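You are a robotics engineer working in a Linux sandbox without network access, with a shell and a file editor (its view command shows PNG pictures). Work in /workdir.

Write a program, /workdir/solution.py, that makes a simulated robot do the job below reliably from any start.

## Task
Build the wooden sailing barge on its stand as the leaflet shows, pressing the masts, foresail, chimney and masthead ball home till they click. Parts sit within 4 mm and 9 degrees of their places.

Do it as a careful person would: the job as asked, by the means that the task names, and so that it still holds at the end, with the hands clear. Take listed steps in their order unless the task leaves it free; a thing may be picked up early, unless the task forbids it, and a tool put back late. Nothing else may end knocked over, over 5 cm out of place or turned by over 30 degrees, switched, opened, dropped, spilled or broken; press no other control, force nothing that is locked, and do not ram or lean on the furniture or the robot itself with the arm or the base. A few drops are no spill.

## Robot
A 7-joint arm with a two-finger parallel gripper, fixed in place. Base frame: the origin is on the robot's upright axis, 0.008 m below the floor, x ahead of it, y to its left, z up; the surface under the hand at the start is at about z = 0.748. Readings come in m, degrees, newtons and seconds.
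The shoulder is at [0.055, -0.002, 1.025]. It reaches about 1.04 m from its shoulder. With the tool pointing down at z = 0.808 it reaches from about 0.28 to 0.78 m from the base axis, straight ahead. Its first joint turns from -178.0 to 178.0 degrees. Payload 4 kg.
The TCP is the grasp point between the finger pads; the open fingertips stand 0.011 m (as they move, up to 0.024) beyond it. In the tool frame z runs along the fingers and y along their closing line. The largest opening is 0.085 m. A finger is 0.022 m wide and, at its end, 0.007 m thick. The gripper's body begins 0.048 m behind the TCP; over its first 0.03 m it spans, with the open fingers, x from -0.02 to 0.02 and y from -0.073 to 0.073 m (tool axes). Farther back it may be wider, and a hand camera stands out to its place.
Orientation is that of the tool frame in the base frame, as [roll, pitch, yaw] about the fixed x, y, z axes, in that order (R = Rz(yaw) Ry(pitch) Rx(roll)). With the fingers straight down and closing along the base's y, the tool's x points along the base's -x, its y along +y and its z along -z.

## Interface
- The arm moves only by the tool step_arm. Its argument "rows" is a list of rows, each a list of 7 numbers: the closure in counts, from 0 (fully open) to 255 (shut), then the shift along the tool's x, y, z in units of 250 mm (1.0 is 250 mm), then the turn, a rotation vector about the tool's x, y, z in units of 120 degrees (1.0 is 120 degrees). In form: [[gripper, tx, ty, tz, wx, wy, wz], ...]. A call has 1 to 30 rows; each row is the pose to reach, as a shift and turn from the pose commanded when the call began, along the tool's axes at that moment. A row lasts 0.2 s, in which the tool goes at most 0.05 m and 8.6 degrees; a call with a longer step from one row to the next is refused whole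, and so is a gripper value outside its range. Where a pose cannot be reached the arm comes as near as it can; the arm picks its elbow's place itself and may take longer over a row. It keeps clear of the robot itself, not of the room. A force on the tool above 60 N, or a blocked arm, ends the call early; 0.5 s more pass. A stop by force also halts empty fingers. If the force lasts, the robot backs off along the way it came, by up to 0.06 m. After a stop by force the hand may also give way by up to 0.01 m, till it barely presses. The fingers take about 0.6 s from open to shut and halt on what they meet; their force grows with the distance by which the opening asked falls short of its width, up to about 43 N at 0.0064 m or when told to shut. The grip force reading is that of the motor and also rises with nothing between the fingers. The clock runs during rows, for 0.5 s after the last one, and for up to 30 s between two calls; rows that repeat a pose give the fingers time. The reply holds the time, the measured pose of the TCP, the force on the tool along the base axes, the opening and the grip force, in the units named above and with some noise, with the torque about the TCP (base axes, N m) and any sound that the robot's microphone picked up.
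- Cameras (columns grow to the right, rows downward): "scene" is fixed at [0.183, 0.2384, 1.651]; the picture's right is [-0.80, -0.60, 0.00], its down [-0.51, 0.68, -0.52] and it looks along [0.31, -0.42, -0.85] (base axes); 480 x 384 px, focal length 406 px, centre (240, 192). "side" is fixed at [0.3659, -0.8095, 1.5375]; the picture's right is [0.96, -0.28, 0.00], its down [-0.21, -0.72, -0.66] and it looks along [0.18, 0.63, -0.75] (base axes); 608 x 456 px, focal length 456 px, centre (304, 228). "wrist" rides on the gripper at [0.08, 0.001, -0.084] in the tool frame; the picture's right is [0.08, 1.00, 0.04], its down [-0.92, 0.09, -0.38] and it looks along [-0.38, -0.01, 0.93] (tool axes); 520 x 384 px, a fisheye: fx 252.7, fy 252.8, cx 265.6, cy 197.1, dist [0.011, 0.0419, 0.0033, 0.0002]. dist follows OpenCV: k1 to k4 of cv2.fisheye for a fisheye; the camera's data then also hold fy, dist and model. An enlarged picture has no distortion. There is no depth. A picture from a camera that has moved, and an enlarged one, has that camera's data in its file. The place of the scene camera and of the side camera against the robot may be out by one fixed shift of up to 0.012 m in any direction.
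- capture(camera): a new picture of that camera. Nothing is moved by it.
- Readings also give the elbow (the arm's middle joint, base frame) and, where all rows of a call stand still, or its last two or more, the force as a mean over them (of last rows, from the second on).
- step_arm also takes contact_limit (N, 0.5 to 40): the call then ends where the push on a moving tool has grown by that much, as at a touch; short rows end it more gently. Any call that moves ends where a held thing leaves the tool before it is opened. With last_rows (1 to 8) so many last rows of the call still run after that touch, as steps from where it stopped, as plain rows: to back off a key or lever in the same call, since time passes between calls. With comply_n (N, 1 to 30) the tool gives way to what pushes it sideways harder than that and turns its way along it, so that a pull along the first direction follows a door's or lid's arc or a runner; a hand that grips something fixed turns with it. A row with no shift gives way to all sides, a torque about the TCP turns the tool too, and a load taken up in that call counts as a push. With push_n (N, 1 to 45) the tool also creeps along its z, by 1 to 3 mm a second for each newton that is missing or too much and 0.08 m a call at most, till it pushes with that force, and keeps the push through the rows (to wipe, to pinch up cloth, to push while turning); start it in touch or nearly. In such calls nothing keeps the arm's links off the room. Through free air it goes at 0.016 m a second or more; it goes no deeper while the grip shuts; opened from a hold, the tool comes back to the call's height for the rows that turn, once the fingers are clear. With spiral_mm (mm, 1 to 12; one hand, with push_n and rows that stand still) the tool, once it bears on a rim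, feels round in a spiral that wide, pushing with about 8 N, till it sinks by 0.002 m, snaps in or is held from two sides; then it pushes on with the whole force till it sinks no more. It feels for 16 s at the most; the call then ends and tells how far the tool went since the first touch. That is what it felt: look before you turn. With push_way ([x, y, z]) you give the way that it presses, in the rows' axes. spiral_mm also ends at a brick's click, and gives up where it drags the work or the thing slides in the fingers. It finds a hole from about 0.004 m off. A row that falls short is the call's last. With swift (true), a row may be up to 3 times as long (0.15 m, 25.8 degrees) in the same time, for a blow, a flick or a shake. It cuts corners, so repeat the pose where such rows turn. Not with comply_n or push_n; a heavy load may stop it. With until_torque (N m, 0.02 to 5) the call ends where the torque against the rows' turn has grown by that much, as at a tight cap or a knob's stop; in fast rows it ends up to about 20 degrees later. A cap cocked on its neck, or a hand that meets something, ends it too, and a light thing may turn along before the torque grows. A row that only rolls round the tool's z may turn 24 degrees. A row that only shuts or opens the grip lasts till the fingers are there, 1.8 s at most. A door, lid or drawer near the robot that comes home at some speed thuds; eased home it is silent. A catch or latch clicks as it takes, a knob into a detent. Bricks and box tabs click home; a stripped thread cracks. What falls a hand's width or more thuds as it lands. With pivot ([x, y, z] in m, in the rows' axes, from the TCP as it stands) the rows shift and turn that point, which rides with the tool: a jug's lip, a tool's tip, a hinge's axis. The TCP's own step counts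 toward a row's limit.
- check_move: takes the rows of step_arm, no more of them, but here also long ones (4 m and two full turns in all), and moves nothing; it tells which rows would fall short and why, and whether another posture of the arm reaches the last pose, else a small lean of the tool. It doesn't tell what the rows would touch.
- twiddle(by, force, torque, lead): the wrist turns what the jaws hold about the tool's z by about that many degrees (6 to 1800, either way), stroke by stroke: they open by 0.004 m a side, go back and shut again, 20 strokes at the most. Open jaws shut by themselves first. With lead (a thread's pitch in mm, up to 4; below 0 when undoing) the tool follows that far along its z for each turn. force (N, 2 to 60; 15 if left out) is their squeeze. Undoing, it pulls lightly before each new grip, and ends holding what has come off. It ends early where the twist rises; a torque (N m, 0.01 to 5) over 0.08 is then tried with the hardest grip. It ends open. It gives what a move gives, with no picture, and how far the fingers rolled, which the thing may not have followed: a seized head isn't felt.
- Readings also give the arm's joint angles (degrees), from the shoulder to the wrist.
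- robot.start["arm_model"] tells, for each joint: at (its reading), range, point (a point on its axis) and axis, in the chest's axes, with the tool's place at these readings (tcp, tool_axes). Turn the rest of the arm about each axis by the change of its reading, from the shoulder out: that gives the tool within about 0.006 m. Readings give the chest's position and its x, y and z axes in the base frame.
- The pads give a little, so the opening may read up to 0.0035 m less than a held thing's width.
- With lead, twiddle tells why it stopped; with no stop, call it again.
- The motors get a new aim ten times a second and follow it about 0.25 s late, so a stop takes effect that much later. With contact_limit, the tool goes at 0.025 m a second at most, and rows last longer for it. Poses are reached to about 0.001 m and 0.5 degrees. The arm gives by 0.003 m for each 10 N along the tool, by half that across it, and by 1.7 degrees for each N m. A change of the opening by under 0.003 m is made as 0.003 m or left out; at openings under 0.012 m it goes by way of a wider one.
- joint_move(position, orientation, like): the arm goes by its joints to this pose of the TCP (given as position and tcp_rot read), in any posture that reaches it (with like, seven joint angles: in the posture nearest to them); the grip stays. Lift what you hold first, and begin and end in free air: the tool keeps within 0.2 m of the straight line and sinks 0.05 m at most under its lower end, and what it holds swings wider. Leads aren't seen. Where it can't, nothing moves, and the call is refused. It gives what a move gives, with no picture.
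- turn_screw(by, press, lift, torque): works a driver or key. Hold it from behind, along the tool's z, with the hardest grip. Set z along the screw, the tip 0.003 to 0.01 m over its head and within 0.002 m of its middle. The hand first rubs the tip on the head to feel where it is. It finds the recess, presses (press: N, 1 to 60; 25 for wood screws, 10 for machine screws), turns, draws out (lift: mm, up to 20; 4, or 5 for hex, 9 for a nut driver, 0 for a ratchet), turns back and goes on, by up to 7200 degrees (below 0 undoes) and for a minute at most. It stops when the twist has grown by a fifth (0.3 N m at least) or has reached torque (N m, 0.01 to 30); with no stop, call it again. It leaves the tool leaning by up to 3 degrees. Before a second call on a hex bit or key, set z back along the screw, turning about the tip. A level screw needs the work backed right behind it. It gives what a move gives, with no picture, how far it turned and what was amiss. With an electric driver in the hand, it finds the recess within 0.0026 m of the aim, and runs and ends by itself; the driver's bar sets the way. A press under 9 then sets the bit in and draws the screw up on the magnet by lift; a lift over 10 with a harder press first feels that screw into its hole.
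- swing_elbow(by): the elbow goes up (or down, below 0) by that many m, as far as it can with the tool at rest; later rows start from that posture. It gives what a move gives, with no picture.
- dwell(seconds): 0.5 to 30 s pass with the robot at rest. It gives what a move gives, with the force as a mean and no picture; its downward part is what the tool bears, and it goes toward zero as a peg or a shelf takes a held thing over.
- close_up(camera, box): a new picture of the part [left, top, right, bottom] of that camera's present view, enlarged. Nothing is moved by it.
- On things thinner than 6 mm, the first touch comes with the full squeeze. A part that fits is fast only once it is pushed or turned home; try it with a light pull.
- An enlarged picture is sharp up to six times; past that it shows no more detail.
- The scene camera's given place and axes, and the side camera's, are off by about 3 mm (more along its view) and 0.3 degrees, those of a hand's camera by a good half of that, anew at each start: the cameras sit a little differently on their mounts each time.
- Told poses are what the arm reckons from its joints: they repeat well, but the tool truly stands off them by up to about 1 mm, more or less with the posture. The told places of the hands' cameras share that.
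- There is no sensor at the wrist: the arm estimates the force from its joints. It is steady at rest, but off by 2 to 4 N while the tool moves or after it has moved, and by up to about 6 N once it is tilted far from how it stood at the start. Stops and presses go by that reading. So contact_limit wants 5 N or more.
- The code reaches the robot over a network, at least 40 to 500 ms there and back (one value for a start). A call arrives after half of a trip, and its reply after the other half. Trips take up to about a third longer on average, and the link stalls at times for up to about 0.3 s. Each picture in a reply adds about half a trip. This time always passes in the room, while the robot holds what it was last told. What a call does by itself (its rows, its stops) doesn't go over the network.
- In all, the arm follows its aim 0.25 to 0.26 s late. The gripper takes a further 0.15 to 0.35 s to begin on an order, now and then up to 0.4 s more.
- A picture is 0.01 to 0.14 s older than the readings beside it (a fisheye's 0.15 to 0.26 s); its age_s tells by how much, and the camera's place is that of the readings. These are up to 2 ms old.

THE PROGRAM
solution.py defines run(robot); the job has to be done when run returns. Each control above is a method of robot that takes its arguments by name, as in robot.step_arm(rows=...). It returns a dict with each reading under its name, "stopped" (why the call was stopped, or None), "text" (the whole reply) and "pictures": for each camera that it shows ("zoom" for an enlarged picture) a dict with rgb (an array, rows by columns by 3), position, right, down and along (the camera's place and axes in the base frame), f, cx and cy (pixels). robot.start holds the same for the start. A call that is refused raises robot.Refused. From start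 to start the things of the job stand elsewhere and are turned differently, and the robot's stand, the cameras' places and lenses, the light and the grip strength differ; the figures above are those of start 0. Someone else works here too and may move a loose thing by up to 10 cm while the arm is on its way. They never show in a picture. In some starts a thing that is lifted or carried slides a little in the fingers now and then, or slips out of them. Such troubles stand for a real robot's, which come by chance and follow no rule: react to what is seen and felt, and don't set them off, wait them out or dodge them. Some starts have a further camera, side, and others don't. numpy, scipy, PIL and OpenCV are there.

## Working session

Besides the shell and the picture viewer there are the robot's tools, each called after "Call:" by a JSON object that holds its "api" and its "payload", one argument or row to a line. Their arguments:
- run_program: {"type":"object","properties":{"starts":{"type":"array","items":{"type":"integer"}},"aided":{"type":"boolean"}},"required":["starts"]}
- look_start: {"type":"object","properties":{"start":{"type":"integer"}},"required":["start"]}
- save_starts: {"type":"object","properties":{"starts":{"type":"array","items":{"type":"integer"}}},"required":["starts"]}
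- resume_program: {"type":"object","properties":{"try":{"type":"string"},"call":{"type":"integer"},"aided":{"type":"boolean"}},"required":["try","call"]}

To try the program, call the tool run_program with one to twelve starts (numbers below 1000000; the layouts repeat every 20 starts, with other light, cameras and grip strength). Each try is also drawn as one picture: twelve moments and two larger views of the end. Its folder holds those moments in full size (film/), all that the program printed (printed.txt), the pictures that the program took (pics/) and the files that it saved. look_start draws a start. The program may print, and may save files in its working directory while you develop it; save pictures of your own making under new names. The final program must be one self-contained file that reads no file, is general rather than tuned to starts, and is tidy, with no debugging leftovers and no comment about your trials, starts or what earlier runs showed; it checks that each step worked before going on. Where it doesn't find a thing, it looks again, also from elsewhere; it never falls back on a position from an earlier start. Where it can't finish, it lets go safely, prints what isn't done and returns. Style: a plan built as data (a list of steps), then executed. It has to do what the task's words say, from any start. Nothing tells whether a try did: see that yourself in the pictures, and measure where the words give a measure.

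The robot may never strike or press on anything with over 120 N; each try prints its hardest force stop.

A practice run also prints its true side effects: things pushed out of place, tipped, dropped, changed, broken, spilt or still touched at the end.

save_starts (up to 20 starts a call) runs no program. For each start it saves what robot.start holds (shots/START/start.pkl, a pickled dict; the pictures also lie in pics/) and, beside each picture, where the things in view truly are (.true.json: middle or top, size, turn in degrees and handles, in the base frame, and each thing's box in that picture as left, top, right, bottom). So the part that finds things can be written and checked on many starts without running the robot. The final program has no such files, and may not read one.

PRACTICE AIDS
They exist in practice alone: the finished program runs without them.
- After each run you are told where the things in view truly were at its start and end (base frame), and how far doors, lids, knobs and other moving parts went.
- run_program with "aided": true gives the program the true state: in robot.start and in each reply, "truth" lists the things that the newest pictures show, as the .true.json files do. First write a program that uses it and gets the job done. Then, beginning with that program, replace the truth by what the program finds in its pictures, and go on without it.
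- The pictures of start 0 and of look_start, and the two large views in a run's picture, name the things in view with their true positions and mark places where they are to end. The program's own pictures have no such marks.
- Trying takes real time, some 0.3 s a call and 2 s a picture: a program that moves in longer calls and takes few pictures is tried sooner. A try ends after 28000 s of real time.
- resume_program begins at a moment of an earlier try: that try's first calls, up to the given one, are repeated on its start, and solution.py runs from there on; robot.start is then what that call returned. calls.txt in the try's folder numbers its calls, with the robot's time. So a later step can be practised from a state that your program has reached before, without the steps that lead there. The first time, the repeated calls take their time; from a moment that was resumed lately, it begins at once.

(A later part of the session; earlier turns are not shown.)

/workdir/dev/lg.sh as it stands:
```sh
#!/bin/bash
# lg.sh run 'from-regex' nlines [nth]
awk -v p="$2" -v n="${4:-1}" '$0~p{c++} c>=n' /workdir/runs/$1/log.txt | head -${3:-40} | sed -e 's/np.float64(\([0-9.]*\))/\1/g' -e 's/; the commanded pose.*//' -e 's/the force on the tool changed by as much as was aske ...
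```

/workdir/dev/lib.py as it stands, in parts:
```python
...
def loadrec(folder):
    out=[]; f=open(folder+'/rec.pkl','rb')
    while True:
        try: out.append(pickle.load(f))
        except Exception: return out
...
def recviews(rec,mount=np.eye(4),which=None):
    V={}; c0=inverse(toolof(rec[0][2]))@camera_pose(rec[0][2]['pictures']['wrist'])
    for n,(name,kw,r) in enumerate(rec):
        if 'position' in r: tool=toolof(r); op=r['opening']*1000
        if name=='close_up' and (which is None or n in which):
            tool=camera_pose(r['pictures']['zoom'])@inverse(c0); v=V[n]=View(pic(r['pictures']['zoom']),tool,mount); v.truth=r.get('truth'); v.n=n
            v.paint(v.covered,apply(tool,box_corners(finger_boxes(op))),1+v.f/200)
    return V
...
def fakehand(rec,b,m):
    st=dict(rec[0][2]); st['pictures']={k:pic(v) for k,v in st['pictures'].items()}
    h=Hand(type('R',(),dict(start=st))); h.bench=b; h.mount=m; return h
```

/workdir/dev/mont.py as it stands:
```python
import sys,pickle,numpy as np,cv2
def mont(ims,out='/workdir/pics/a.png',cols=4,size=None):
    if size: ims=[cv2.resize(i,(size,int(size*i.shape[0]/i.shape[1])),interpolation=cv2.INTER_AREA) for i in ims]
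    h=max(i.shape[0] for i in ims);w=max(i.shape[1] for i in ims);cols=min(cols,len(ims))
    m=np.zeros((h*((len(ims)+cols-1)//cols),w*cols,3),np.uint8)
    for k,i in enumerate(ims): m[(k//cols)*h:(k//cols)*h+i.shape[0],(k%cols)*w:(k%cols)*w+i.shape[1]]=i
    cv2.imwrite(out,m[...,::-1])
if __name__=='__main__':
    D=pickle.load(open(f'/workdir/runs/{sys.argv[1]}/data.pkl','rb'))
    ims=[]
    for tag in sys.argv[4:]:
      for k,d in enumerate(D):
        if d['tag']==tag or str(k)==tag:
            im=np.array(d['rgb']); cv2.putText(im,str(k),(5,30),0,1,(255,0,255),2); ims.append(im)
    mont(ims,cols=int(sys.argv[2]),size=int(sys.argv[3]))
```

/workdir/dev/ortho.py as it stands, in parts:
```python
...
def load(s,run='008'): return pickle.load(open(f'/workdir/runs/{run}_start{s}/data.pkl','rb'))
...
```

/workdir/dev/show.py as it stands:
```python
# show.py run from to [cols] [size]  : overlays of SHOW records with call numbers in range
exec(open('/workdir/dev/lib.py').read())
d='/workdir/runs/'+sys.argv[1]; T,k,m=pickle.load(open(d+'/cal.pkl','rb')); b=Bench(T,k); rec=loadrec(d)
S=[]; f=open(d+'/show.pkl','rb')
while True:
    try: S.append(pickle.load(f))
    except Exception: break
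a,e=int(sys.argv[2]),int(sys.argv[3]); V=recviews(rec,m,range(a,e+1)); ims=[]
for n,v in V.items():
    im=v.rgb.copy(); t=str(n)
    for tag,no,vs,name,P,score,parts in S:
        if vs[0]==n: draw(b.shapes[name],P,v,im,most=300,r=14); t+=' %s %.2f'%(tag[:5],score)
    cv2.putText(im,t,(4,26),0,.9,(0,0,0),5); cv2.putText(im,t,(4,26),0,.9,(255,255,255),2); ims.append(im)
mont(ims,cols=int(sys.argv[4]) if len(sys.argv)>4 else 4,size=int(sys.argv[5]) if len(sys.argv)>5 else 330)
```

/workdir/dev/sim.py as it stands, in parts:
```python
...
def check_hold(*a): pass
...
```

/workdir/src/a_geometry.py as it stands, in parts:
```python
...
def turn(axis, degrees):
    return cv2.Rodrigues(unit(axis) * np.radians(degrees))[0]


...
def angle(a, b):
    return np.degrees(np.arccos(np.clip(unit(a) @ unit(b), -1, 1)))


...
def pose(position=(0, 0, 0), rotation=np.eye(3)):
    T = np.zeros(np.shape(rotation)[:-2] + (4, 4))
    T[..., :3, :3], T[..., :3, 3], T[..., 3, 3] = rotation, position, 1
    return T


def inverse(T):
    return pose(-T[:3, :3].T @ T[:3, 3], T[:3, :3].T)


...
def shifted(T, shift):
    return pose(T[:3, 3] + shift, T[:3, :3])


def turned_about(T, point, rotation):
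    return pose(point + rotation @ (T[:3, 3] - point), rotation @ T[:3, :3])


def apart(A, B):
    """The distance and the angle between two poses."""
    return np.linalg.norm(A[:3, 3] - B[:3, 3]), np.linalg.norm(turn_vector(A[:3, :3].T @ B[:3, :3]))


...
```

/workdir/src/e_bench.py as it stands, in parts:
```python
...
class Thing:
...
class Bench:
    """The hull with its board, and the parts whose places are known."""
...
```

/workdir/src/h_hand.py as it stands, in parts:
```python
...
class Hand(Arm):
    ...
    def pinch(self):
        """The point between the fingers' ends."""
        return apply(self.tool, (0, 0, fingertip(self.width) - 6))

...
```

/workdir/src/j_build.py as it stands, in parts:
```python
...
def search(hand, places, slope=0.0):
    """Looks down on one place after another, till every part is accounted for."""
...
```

```bash
cd /workdir && python3 - <<'E'
exec(open('/workdir/dev/lib.py').read())
for s in (0,1,2,3):
    rec=loadrec('/workdir/runs/011_start%d'%s); prev=None; c=0
    for n,(name,kw,r) in enumerate(rec):
        if name=='step_arm':
            if kw.get('contact_limit',0)>12 and c<7:
                c+=1
                R=Rotation.from_euler('xyz',prev['tcp_rot'],degrees=True).as_matrix()
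                print(s,n,'cl',kw['contact_limit'],'slant %.0f'%angle(R[:,2],-Z),'cmd',(R@np.array(kw['rows'][-1][1:4])*250).round(1),'went',((np.array(r['position'])-prev['position'])*1000).round(1),'F',prev['force'][2],r['force'],r.get('mean force',[0,0,0])[2],'op %.0f'%(r['opening']*1000),r.get('heard'),str(r['stopped'])[:30])
            prev=r
E
dev/lg.sh 012_start6 'STEP foresail' 60 | cut -c1-200 | sed -e 's/ mF\[[^]]*\]//' -e 's/ j \[[^]]*\]//' -e 's/ t [0-9.]*//' | grep -v close_up | sed -n '8,42p'
```

```text
0 369 cl 40 slant 63 cmd [ -0.3   0.1 -18.7] went [ 0.5  0.2 -2.3] F 0.6 [-4.9, 2.7, 23.1] 0 op 16 snap None
0 405 cl 40 slant 38 cmd [ -0.7   0.2 -18.8] went [ 0.3 -0.6 -1.6] F 0.3 [-2.6, -0.6, 21.0] 0 op 8 snap None
0 427 cl 40 slant 2 cmd [  0.2  -3.9 -18.2] went [ 0.1 -2.4 -1.4] F 2.9 [-6.1, 0.3, 26.0] 0 op 8 snap None
0 448 cl 40 slant 13 cmd [  0.7   0.5 -19.6] went [ 1.2  0.6 -2.8] F 1.0 [-3.3, -0.4, 20.5] 0 op 18 None None
0 468 cl 40 slant 5 cmd [ -0.5   0.2 -19.5] went [ 0.5 -0.2 -0.9] F 1.3 [-1.1, 0.8, 22.2] 0 op 18 None None
0 489 cl 40 slant 4 cmd [ -0.8   0.3 -19.9] went [-0.4  0.4 -1.6] F 1.6 [0.8, 0.3, 21.7] 0 op 18 None None
0 509 cl 40 slant 4 cmd [ -0.    0.5 -19.1] went [ 0.6  0.2 -0.3] F 0.4 [-0.7, -1.2, 22.4] 0 op 18 None None
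1 338 cl 40 slant 75 cmd [  0.1  -0.2 -17.1] went [ 0.3 -0.2 -1.9] F 4.2 [-5.1, -0.9, 24.6] 0 op 16 snap None
1 374 cl 40 slant 30 cmd [ -0.7   0.5 -18.4] went [-0.8  0.6 -1. ] F 5.5 [-6.8, 0.9, 24.0] 0 op 8 snap None
1 546 cl 40 slant 6 cmd [ -0.5   0.  -18.6] went [ 0.1 -0.1 -0.5] F -0.3 [-3.4, -0.7, 20.3] 0 op 19 None None
1 567 cl 40 slant 23 cmd [  0.4  -0.2 -19.2] went [ 0.4  0.1 -1.4] F 5.0 [-7.6, 3.0, 25.6] 0 op 18 None None
2 331 cl 40 slant 75 cmd [  0.1   0.1 -17.3] went [ 0.1  0.4 -1.9] F 2.1 [-5.3, -2.3, 27.0] 0 op 16 snap None
2 371 cl 40 slant 0 cmd [  0.2  -0.6 -16.8] went [ 0.6  0.2 -1.5] F -0.3 [-6.5, 1.1, 26.0] 0 op 8 snap None
take foresail cost 2.08 width 3.67 opening 15.67 polar [-32. 713. 851. -14. -8. 121.] put [-20. 656. 903. -14. -5. 109.] axis [0. 1. 0.] tip [-66. 0. 78.]
 #415 sa 3 [663.6 -366.4 894.9] F [0.1,-1.1,0.9] op 15.2
 #416 sa 3 [664.4 -370. 879.4] F [-0.4,-0.9,1.7] op 15.2
 #417 sa 12 cl6 [663.5 -378.7 851. ] F [-0.2,-0.1,1.3] op 15.2
 #418 sa 3 [663.5 -378.8 851.3] F [0.6,-0.3,1.1] op 4.0
 #419 sa 5 [664. -378.6 883.5] F [-0.2,-1.3,0.0] op 4.0
hold foresail 0.87 0.87 slid [0.09 -0.01 0.06] turned [0.07 0.07 0.03] vs truth 
 #421 swing_elbow 0 {'by': 0.3} [663.9 -378.6 883.6] F [0.6,-1.4,0.8] op 4.0 out of reach,approached as far as the arm can: row 1
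 #422 sa 9 [676.7 -220.6 937.1] F [-0.4,-1.6,1.2] op 4.0
hold foresail 0.92 0.92 slid [-0.09 0. -0.08] turned [0.11 0.42 -0.14] vs truth 
host hull [0.27 0.23 0.22] [-0.14 0.86 -0. ] boat [0.1 0.39 -0. ]
line_up [-0.93 0.41 10.75] 0.35
 #424 sa 3 cl8 [677. -220.1 927.2] F [-0.6,-0.5,2.3] op 4.0
hold foresail 0.92 0.92 slid [-0.1 0.04 -0.09] turned [0.06 0.24 -0.08] vs truth 
host hull [0.23 0.21 0.21] [-0.23 0.72 -0. ] boat [0.23 0.31 -0. ]
line_up [0.35 0.7 0.71] 0.25
 #426 sa 11 cl6 [678. -220.4 901.8] F [-0.1,-1.7,0.7] op 4.0
insert foresail off [1.05 -0.01 -1.05]
 #427 sa 3 [678. -220.3 901.8] F [-0.1,-1.7,0.8] op 16.1
 #428 sa 5 [677.6 -208.4 945.6] F [-0.6,-1.5,1.2] op 16.1
 #429 sa 3 [677.6 -208.5 945.4] F [-0.4,-1.3,1.3] op 85.3
host hull [0.18 0.19 0.14] [-0.14 1.32 -0. ] boat [-0.35 0.38 -0. ]
inspect foresail 1 0.83 [0. 0.22 0.11] [-0.13 -0.88 -0.38]
 #431 sa 9 [675.4 -292.8 884.1] F [-0.4,0.3,1.2] op 85.3
 #432 sa 3 [675.5 -292.7 884.2] F [-0.4,0.1,1.4] op 0.0
 #433 sa 8 cl6 [675.5 -292.7 867.8] F [-0.8,0.5,2.0] op 0.0
 #434 sa 10 {'push_n': 18} [674.7 -294. 836.3] F [-2.4,-2.5,3.5] op 0.0
 #435 sa 10 {'push_n': 30} [676.7 -302.5 804.6] F [-4.6,-8.9,19.8] op 0.0 heard: thud
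 #436 sa 10 {'push_n': 45} [681.9 -306.5 796.3] F [-2.5,-10.0,40.2] op 0.0
 #437 sa 14 [671.9 -281.2 856.5] F [-1.3,-2.4,1.5] op 0.0
 #438 sa 3 [671.9 -281.1 856.3] F [-0.7,-1.9,1.3] op 85.3
host hull [0.25 0.15 0.26] [0.19 -1.53 0. ] boat [2.46 0.76 -0. ]
inspect foresail 1 0.13 [-0.01 -0.01 -0.05] [-1.03 0.22 1.52]
 #440 sa 19 [541.5 -257.6 932. ] F [0.1,1.6,3.0] op 85.3
host hull [0.18 0.14 0.2 ] [-0.42 -1.63 -0. ] boat [2.57 0.16 -0. ]
```

```bash
cd /workdir && python3 dev/show.py 012_start6 390 441 4 330 && dev/lg.sh 012_start6 'insert chimney' 14 | cut -c1-200 | sed -e 's/ mF\[[^]]*\]//'  -e 's/ t [0-9.]*//' | grep -v close_up; dev/lg.sh 012_start7 'STEP main mast' 50 | cut -c1-200 | sed -e 's/ mF\[[^]]*\]//' -e 's/ j \[[^]]*\]//' -e 's/ t [0-9.]*//' | grep -v close_up | grep -vE '^ #.*op [0-9.]*$'
```

```text
insert chimney off [-0.21 0.45 2.52]
 #394 sa 10 {'push_n': 18} [675.5 -38.8 849.4] F [-1.7,2.0,17.9] op 16.4 j [53,89,70,70,4,59,-105]
 #395 sa 10 {'push_n': 30} [675.7 -38.5 848.6] F [-3.6,2.3,29.3] op 16.4 j [53,90,70,69,4,60,-105]
 #396 sa 10 {'push_n': 45} [675.9 -39.4 846.7] F [-3.0,0.8,45.0] op 16.4 j [53,91,70,69,4,60,-106] heard: snap
 #397 sa 3 [675.6 -38.3 837.6] F [-2.1,1.9,32.0] op 28.5 j [53,91,70,69,4,60,-106]
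 #398 sa 6 [665.4 -3.6 838.2] F [5.4,-8.8,15.8] op 27.9 j [56,91,69,67,4,64,-106]
 #399 sa 3 [665.8 -3.9 838.2] F [1.5,0.8,1.2] op 85.3 j [56,91,69,67,4,64,-106]
host deck cabin [0.18 0.15 0.15] [0.3 -0.07 0. ] boat [1.01 0.85 -0. ]
inspect chimney 1 0.06 [0.02 -0.02 0.11] [0.24 -0.02 -0.01]
 #401 swing_elbow 0 {'by': 0.3} [665.7 -3.6 838.2] F [0.2,0.6,2.1] op 85.3 j [36,74,17,66,57,80,-136] out of reach,approached as far as the arm can: row 1
 #402 sa 20 [601.9 -36.7 907.8] F [1.2,1.6,3.6] op 85.3 j [-58,42,-53,119,51,-3,-109]
 #403 sa 6 [601.8 -36.2 987.6] F [-1.1,2.5,2.2] op 85.3 j [-70,42,-74,114,45,15,-106]
 #404 sa 9 [459.2 -27.3 1042.5] F [0.7,0.5,2.3] op 85.3 j [-103,41,-108,128,39,25,-105]
STEP main mast
recognise main mast 1 score 0.77 moved [0.42 2.5 -1.28] axis 1.6 up [0.03 -0. 1. ] other 0.00 vs truth [0.5 -0.2 -1. ]
recognise main mast 2 score 0.69 moved [-0.75 0.25 1.28] axis 0.3 up [0.03 0. 1. ] other 0.00 vs truth [-0.2 0.1 0.3]
take main mast cost 0.37 width 7.74 opening 19.74 polar [-22. 735. 917. 3. -15. 20.] put [-2. 618. 965. -0. -15. -1.] axis [1. 0. 0.] tip [0. 3. 136.]
hold main mast 0.89 0.89 slid [0.01 0.21 0.03] turned [-0.19 0.36 0.21] vs truth [-0.5 0.2 0.8]
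 #406 swing_elbow 0 {'by': 0.3} [741.8 -273.3 949.3] F [0.7,0.4,-1.9] op 7.7 out of reach,approached as far as the arm can: row 1
hold main mast 0.90 0.90 slid [-0.03 -0.01 -0.02] turned [0.01 0.01 0.06] vs truth [0. 0.3 1. ]
host hull [0.37 0.38 0.31] [-1.05 1.49 0. ] boat [-1.44 -1.27 -0. ]
line_up [-1.48 0.84 12.42] 0.50
hold main mast 0.93 0.93 slid [-0.09 0.01 -0.07] turned [-0.03 0. 0.02] vs truth [-0.1 0. 0.3]
host hull [0.38 0.37 0.27] [-1.24 -0.41 0. ] boat [0.47 -1.38 -0. ]
line_up [-1.02 0.77 0.63] 0.34
 #412 sa 11 cl6 [677.7 -17.3 984.6] F [1.4,0.9,-1.3] op 7.7 stopped in row 5: touch
 #413 sa 9 cl9 [678.3 -17. 984.6] F [1.0,0.4,-1.0] op 7.7 stopped in row 4: touch
 #414 sa 9 cl12 [678.1 -17.1 984.5] F [1.9,0.8,-0.9] op 7.7 stopped in row 5: touch
insert main mast off [0.47 -0.27 18.43]
hold main mast 0.72 0.88 slid [-0.04 -0.06 0.18] turned [0.06 -1.99 -0.06] vs truth [-0.3 -0.1 0.6]
host hull [0.36 0.41 0.29] [-0.94 2. 0. ] boat [-1.95 -1.19 -0. ]
line_up [-7.06 0.72 12.15] 2.65
hold main mast 0.95 0.95 slid [-0. 0.02 -0. ] turned [0.01 -0.01 -0.13] vs truth [-0.2 0.2 0.2]
host hull [0.38 0.43 0.31] [-0.94 2.05 0. ] boat [-2. -1.19 -0. ]
line_up [0.91 -1.7 -0.11] 0.15
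hold main mast 0.96 0.96 slid [0.02 0.01 0.01] turned [0. 0.01 0.01] vs truth [-0.8 -0.1 0.1]
host hull [0.46 0.45 0.35] [-0.24 -0.16 -0. ] boat [-1.84 -1.43 -0. ]
```

View /workdir/pics/a.png

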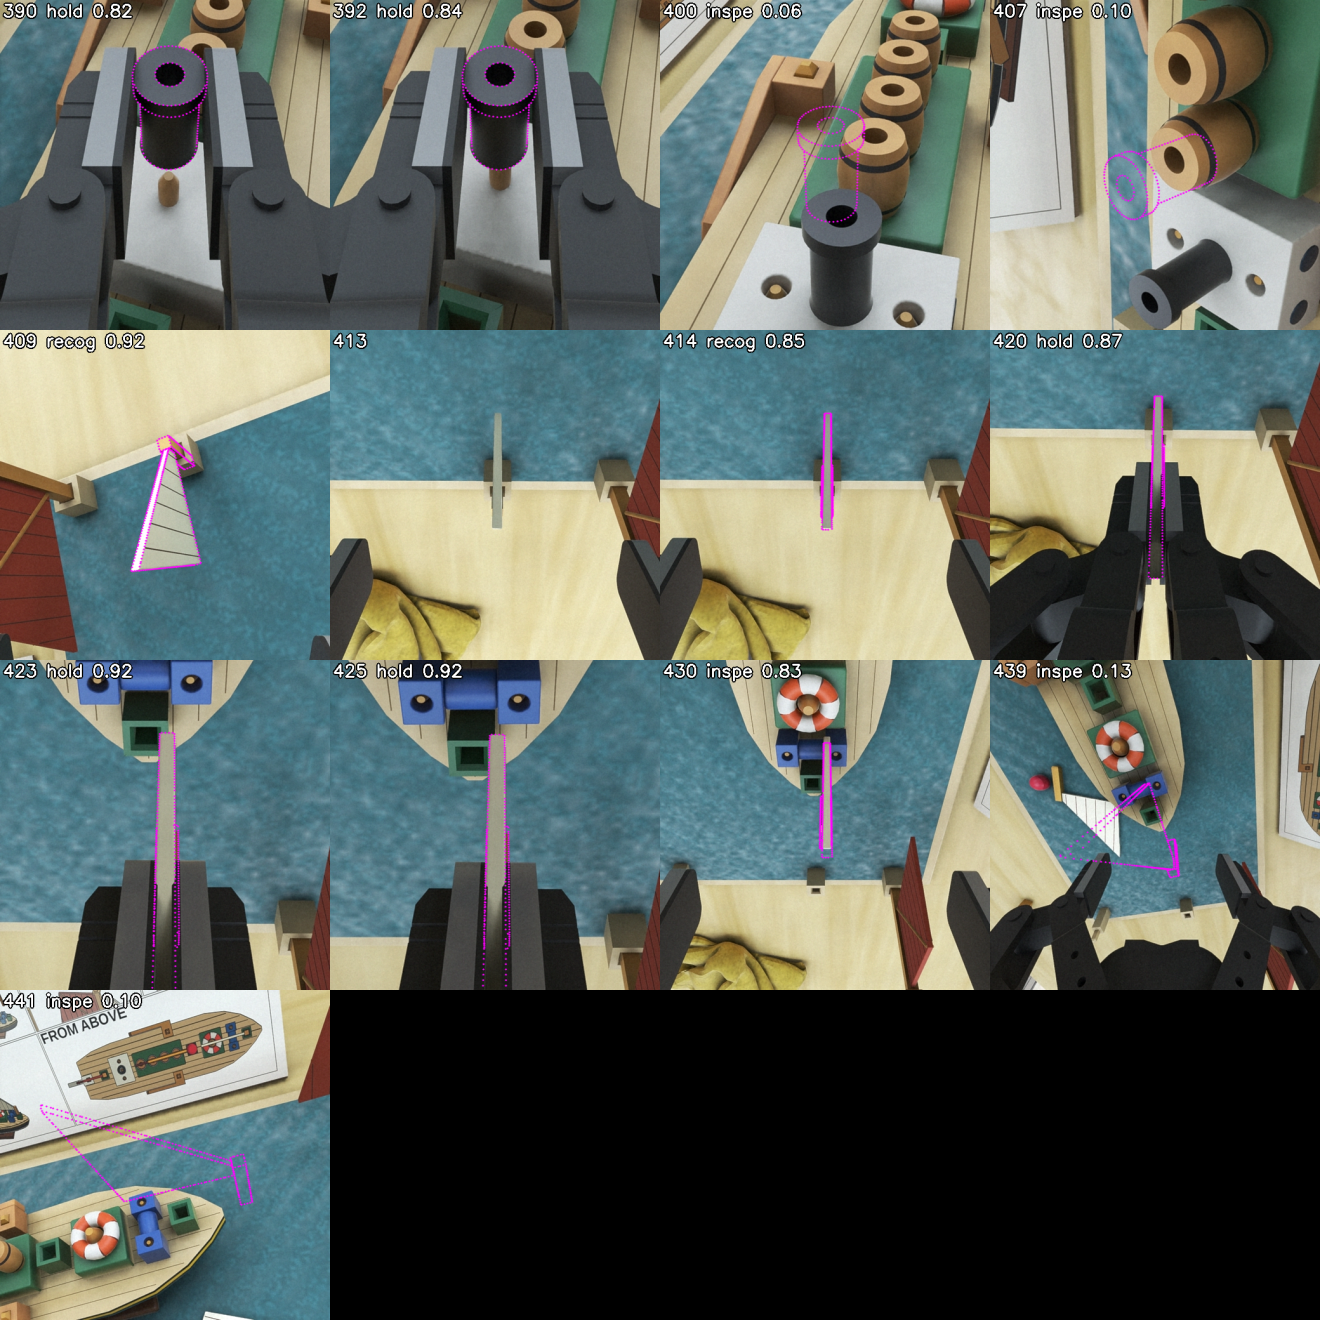

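```bash
cd /workdir && cat > dev/stat.py <<'E'
import re,sys,glob,numpy as np,collections
S=collections.defaultdict(list)
for d in sorted(glob.glob('/workdir/runs/%s*'%sys.argv[1])):
    step=''; J=0
    for l in open(d+'/log.txt'):
        v=[np.array(x.split(),float) for x in re.findall(r'\[([^]]*)\]',l)] if l[:4] in('host','inse','insp') else []
        if l.startswith('STEP'): step=l[5:].strip()
        if l.startswith('host'): S[step,'host'].append(v[0].max()); S[step,'shift'].append(np.linalg.norm(v[1]))
        if l.startswith('insert'): S[step,'z'].append(v[0][2])
        if l.startswith('inspect'): S[step,'insp'].append(float(re.search(r' \d (\d\.\d+)',l)[1]))
        if l.startswith('take'): S[step,'cost'].append(float(re.search(r'cost (\S+)',l)[1]))
        if l.startswith('hold'): S[step,'hold'].append(float(re.search(r'(\S+) slid',l)[1]))
        J+='joint_move' in l
    print(d[-11:],'jumps',J,end='; ')
print()
for st in dict.fromkeys(k[0] for k in S):
    print('%-10s'%st[:10],*['%s %.2f/%.2f/%.2f'%(k,*np.percentile(S[st,k],(0,50,100))) for k in ('cost','hold','host','shift','z','insp') if S[st,k]])
E
python3 dev/stat.py 012; cat dev/lib.py | head -50
```

```text
/012_start4 jumps 1; /012_start5 jumps 1; /012_start6 jumps 2; /012_start7 jumps 2; 
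           cost 2.82/3.05/3.40 hold 0.86/0.90/0.96
port leebo cost 0.87/3.17/12.19 hold 0.81/0.85/0.93 host 0.82/0.86/0.90 shift 0.01/0.29/0.75 z -0.47/0.14/0.54 insp 0.82/0.83/0.84
starboard  cost 0.82/2.74/8.53 hold 0.80/0.85/0.92 host 0.79/0.86/0.91 shift 0.05/0.26/0.76 z -0.44/0.02/0.80 insp 0.81/0.82/0.87
rudder     cost 0.13/0.14/1.92 hold 0.82/0.88/0.92 host 0.90/0.96/0.99 shift 0.08/0.28/1.12 z 0.18/0.35/1.05 insp 0.82/0.90/0.91
windlass   cost 0.03/0.08/0.40 hold 0.81/0.85/0.88 host 0.85/0.92/0.96 shift 0.07/0.25/1.12 z -0.22/0.45/1.03 insp 0.91/0.92/0.92
short hatc cost 0.16/0.24/0.31 hold 0.81/0.89/0.93 host 0.89/0.92/0.99 shift 0.11/0.24/0.53 z -0.99/-0.10/1.08 insp 0.88/0.93/0.93
long hatch cost 0.13/0.15/0.20 hold 0.82/0.86/0.89 host 0.76/0.84/0.99 shift 0.13/0.43/2.52 z -0.01/0.29/0.35 insp 0.87/0.89/0.92
deck cabin cost 0.00/0.04/2.51 hold 0.93/0.95/0.98 host 0.82/0.92/1.00 shift 0.12/0.30/0.54 z 0.01/0.30/0.40 insp 0.93/0.94/0.96
barrel     cost 0.07/0.10/0.30 hold 0.90/0.95/0.99 host 0.83/0.93/0.98 shift 0.06/0.29/1.10 z 0.02/0.32/0.61 insp 0.88/0.93/0.95
lifebuoy   cost 1.08/1.19/1.63 hold 0.83/0.91/0.95 host 0.64/0.71/0.84 shift 0.09/0.35/1.32 z 0.28/0.43/1.03 insp 0.89/0.92/0.94
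chimney    cost 3.07/3.67/10.36 hold 0.79/0.83/0.88 host 0.18/0.90/0.95 shift 0.05/0.47/2.62 z 1.22/2.10/2.52 insp 0.06/0.85/0.86
foresail   cost 1.51/1.81/2.46 hold 0.81/0.88/0.95 host 0.19/0.81/1.00 shift 0.14/0.87/3.90 z -1.05/0.27/2.06 insp 0.10/0.56/0.83
main mast  cost 0.37/0.43/0.49 hold 0.81/0.89/0.96 host 0.29/0.42/0.72 shift 0.14/1.49/2.94 z 7.43/10.82/18.43
import glob,pickle,json,sys,os,time
os.environ['OPENBLAS_NUM_THREADS']='1'
for _f in sorted(glob.glob('/workdir/src/*.py')): exec(compile(open(_f).read(),_f,'exec'))
sys.path.insert(0,'/workdir/dev')
from mont import mont
np.set_printoptions(precision=2,suppress=True,linewidth=200)
def draw(shape,T,v,im=None,col=(255,0,255),most=900,r=10):
    im=v.rgb.copy() if im is None else im
    i=shape.visible_dots(apply(inverse(T),v.eye),most)
    for u in v.project(apply(T,shape.dots[i])): cv2.circle(im,tuple(int(x) for x in np.rint(np.clip(u,-1e4,1e4)*16)),r,col,-1,cv2.LINE_AA,4)
    return im
def loadrec(folder):
    out=[]; f=open(folder+'/rec.pkl','rb')
    while True:
        try: out.append(pickle.load(f))
        except Exception: return out
def pic(p): return dict(p,rgb=cv2.imdecode(p['rgb'],1)) if p['rgb'].ndim<3 else p
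def toolof(r): return pose(np.array(r['position'])*1000,Rotation.from_euler('xyz',r['tcp_rot'],degrees=True).as_matrix())
def recviews(rec,mount=np.eye(4),which=None):
    V={}; c0=inverse(toolof(rec[0][2]))@camera_pose(rec[0][2]['pictures']['wrist'])
    for n,(name,kw,r) in enumerate(rec):
        if 'position' in r: tool=toolof(r); op=r['opening']*1000
        if name=='close_up' and (which is None or n in which):
            tool=camera_pose(r['pictures']['zoom'])@inverse(c0); v=V[n]=View(pic(r['pictures']['zoom']),tool,mount); v.truth=r.get('truth'); v.n=n
            v.paint(v.covered,apply(tool,box_corners(finger_boxes(op))),1+v.f/200)
    return V
TN={'port leeboard':'leeboard','starboard leeboard':'leeboard','barrel':'toy barrel','chimney':'stove chimney'}
def things(t): return t['things'] if isinstance(t,dict) else (t or [])
def versus(p,truth):
    c=[np.array(t['centre'])*1000 for t in truth if t['name']==TN.get(p.name,p.name)]
    return min((p.middle()-x for x in c),key=np.linalg.norm) if c else None
def crop(v,shape,T,size=240,half=None,text=''):
    c=apply(T,shape.middle); half=(half or shape.radius*1.3+5)*v.zoom_at(c); u=v.project(c); k=size/2/half
    M=np.array([[k,0,size/2-k*u[0]],[0,k,size/2-k*u[1]]]); im=cv2.warpAffine(v.rgb,M,(size,size),flags=cv2.INTER_CUBIC)
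    i=shape.visible_dots(apply(inverse(T),v.eye),250)
    for q in v.project(apply(T,shape.dots[i])): cv2.circle(im,tuple(int(x) for x in np.rint((M[:,:2]@q+M[:,2])*16)),10,(255,0,255),-1,cv2.LINE_AA,4)
    cv2.putText(im,text,(2,14),0,.45,(0,0,0),3); cv2.putText(im,text,(2,14),0,.45,(255,255,255),1)
    return im
def LOG(*a): print(*[('%.2f'%x if isinstance(x,(float,np.floating)) else x) for x in a])
def SHOW(*a): pass
def TRUTH(p): return None
def fakehand(rec,b,m):
    st=dict(rec[0][2]); st['pictures']={k:pic(v) for k,v in st['pictures'].items()}
    h=Hand(type('R',(),dict(start=st))); h.bench=b; h.mount=m; return h
```

```bash
cd /workdir && cat > dev/t_hold.py <<'E'
# t_hold.py run... : recovery of synthetic slides
exec(open('/workdir/dev/lib.py').read())
import collections
LOG=lambda *a:None
def shows(d):
    f=open(d+'/show.pkl','rb')
    while True:
        try: yield pickle.load(f)
        except Exception: return
R=collections.defaultdict(list); t0=time.time(); N=0
for run in sys.argv[1:]:
    d='/workdir/runs/'+run; T,k,m=pickle.load(open(d+'/cal.pkl','rb')); b=Bench(T,k); rec=loadrec(d); h=fakehand(rec,b,m); seen=collections.Counter()
    for tag,no,vs,name,P,score,parts in shows(d):
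        if tag!='hold': continue
        seen[name]+=1
        if seen[name] not in (2,5) : continue
        v=recviews(rec,m,vs)[vs[0]]; op=[r['opening'] for _,_,r in rec[:no] if 'opening' in r][-1]*1000
        b.parts=[Thing(n,b.shapes[n],Q) for n,Q,s in parts if s]; part=Thing(name,b.shapes[name],P); b.parts.append(part)
        h.tool=v.tool; h.held=part; h.width=op+.4
        if run=='012_start4' and no>411 and name=='main mast': P=shifted(P,-6.5*Z)
        for slide,swing in ((0,0),(3,0),(6.5,0),(11,0),(3,6),(5,-15)):
            h.hold=inverse(h.tool)@turned_about(shifted(P,slide*(Z-h.tool[:3,1]*h.tool[2,1])),h.pinch(),turn(h.tool[:3,1],swing))
            try: check_hold(h,v); e=part.pose[:3,3]-P[:3,3]; e=(np.hypot(*e[:2]),abs(e[2]),apart(part.pose,P)[1])
            except Trouble: e=(99,99,99)
            R[name[-9:],slide,swing].append(e); N+=1
print('%.2fs each'%((time.time()-t0)/N))
for name in dict.fromkeys(k[0] for k in R):
    print('%-9s'%name,*['%s %d/%d %s|'%(k[1:],sum((np.array(e)>(1.2,2,3.5)).any(1)),len(e),np.max(e,0).round().astype(int)) for k,e in R.items() if k[0]==name])
E
(python3 dev/t_hold.py 012_start4 012_start5 > /tmp/a.txt &  python3 dev/t_hold.py 012_start6 012_start7 > /tmp/b.txt; wait); cat /tmp/a.txt /tmp/b.txt | sed 's/  */ /g'; python3 dev/show.py 012_start4 410 417 3 420
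```

```text
0.14s each
 leeboard (0, 0) 0/5 [0 0 0]| (3, 0) 0/5 [1 1 1]| (6.5, 0) 0/5 [1 1 1]| (11, 0) 0/5 [1 1 1]| (3, 6) 1/5 [2 2 2]| (5, -15) 0/5 [1 1 1]|
rudder (0, 0) 0/2 [0 0 0]| (3, 0) 1/2 [1 2 1]| (6.5, 0) 0/2 [0 1 0]| (11, 0) 0/2 [0 1 0]| (3, 6) 0/2 [0 1 0]| (5, -15) 0/2 [0 1 0]|
windlass (0, 0) 0/2 [0 0 0]| (3, 0) 1/2 [1 1 1]| (6.5, 0) 1/2 [1 1 1]| (11, 0) 1/2 [ 1 1 16]| (3, 6) 1/2 [1 1 1]| (5, -15) 1/2 [1 1 1]|
tch cover (0, 0) 0/4 [0 0 0]| (3, 0) 0/4 [0 1 0]| (6.5, 0) 0/4 [0 1 1]| (11, 0) 1/4 [2 6 7]| (3, 6) 0/4 [0 1 1]| (5, -15) 0/4 [0 1 3]|
eck cabin (0, 0) 0/2 [0 0 0]| (3, 0) 0/2 [0 0 0]| (6.5, 0) 0/2 [0 0 0]| (11, 0) 0/2 [0 0 0]| (3, 6) 0/2 [0 0 0]| (5, -15) 0/2 [0 0 0]|
barrel (0, 0) 0/4 [0 0 0]| (3, 0) 0/4 [0 1 0]| (6.5, 0) 0/4 [0 1 0]| (11, 0) 1/4 [2 1 1]| (3, 6) 0/4 [0 1 0]| (5, -15) 0/4 [0 1 0]|
lifebuoy (0, 0) 0/2 [0 0 0]| (3, 0) 1/2 [1 2 1]| (6.5, 0) 0/2 [0 0 0]| (11, 0) 0/2 [0 0 0]| (3, 6) 2/2 [2 2 2]| (5, -15) 0/2 [0 0 0]|
chimney (0, 0) 0/2 [0 0 0]| (3, 0) 2/2 [1 3 0]| (6.5, 0) 0/2 [0 0 0]| (11, 0) 0/2 [0 0 0]| (3, 6) 1/2 [1 3 1]| (5, -15) 0/2 [0 0 0]|
foresail (0, 0) 0/2 [1 0 1]| (3, 0) 2/2 [1 4 1]| (6.5, 0) 2/2 [1 8 1]| (11, 0) 2/2 [ 1 12 1]| (3, 6) 2/2 [4 7 6]| (5, -15) 2/2 [13 18 11]|
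main mast (0, 0) 0/2 [1 0 1]| (3, 0) 2/2 [1 3 0]| (6.5, 0) 2/2 [0 6 0]| (11, 0) 2/2 [ 0 11 0]| (3, 6) 2/2 [1 2 0]| (5, -15) 2/2 [3 2 2]|
0.14s each
 leeboard (0, 0) 0/4 [0 0 0]| (3, 0) 1/4 [1 0 0]| (6.5, 0) 1/4 [1 0 0]| (11, 0) 1/4 [1 0 1]| (3, 6) 1/4 [1 0 0]| (5, -15) 1/4 [1 0 0]|
rudder (0, 0) 0/2 [0 0 0]| (3, 0) 1/2 [1 2 0]| (6.5, 0) 0/2 [1 1 1]| (11, 0) 0/2 [1 2 1]| (3, 6) 1/2 [1 3 4]| (5, -15) 0/2 [1 1 1]|
windlass (0, 0) 0/2 [0 0 0]| (3, 0) 0/2 [1 1 1]| (6.5, 0) 0/2 [1 1 1]| (11, 0) 0/2 [1 1 1]| (3, 6) 0/2 [1 1 1]| (5, -15) 0/2 [1 1 1]|
tch cover (0, 0) 0/4 [0 0 0]| (3, 0) 0/4 [0 1 3]| (6.5, 0) 0/4 [0 1 3]| (11, 0) 1/4 [1 3 5]| (3, 6) 0/4 [0 1 3]| (5, -15) 0/4 [0 1 3]|
eck cabin (0, 0) 0/2 [0 0 0]| (3, 0) 0/2 [0 0 0]| (6.5, 0) 0/2 [0 0 0]| (11, 0) 0/2 [0 0 0]| (3, 6) 0/2 [0 0 0]| (5, -15) 0/2 [0 0 0]|
barrel (0, 0) 0/4 [0 0 1]| (3, 0) 0/4 [1 1 1]| (6.5, 0) 0/4 [1 1 1]| (11, 0) 1/4 [1 1 1]| (3, 6) 0/4 [1 1 1]| (5, -15) 0/4 [1 1 1]|
lifebuoy (0, 0) 0/2 [0 0 0]| (3, 0) 2/2 [2 2 2]| (6.5, 0) 0/2 [1 1 1]| (11, 0) 0/2 [1 1 1]| (3, 6) 1/2 [2 2 2]| (5, -15) 0/2 [1 1 1]|
chimney (0, 0) 0/2 [0 0 0]| (3, 0) 1/2 [1 2 0]| (6.5, 0) 0/2 [0 1 0]| (11, 0) 0/2 [0 1 0]| (3, 6) 1/2 [1 2 1]| (5, -15) 0/2 [0 1 0]|
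foresail (0, 0) 0/2 [0 0 0]| (3, 0) 2/2 [3 3 2]| (6.5, 0) 2/2 [4 6 3]| (11, 0) 2/2 [ 3 11 2]| (3, 6) 2/2 [10 4 6]| (5, -15) 2/2 [13 18 11]|
main mast (0, 0) 0/2 [0 0 0]| (3, 0) 2/2 [1 3 0]| (6.5, 0) 2/2 [1 7 1]| (11, 0) 2/2 [ 1 11 0]| (3, 6) 2/2 [4 8 5]| (5, -15) 2/2 [3 4 3]|
```

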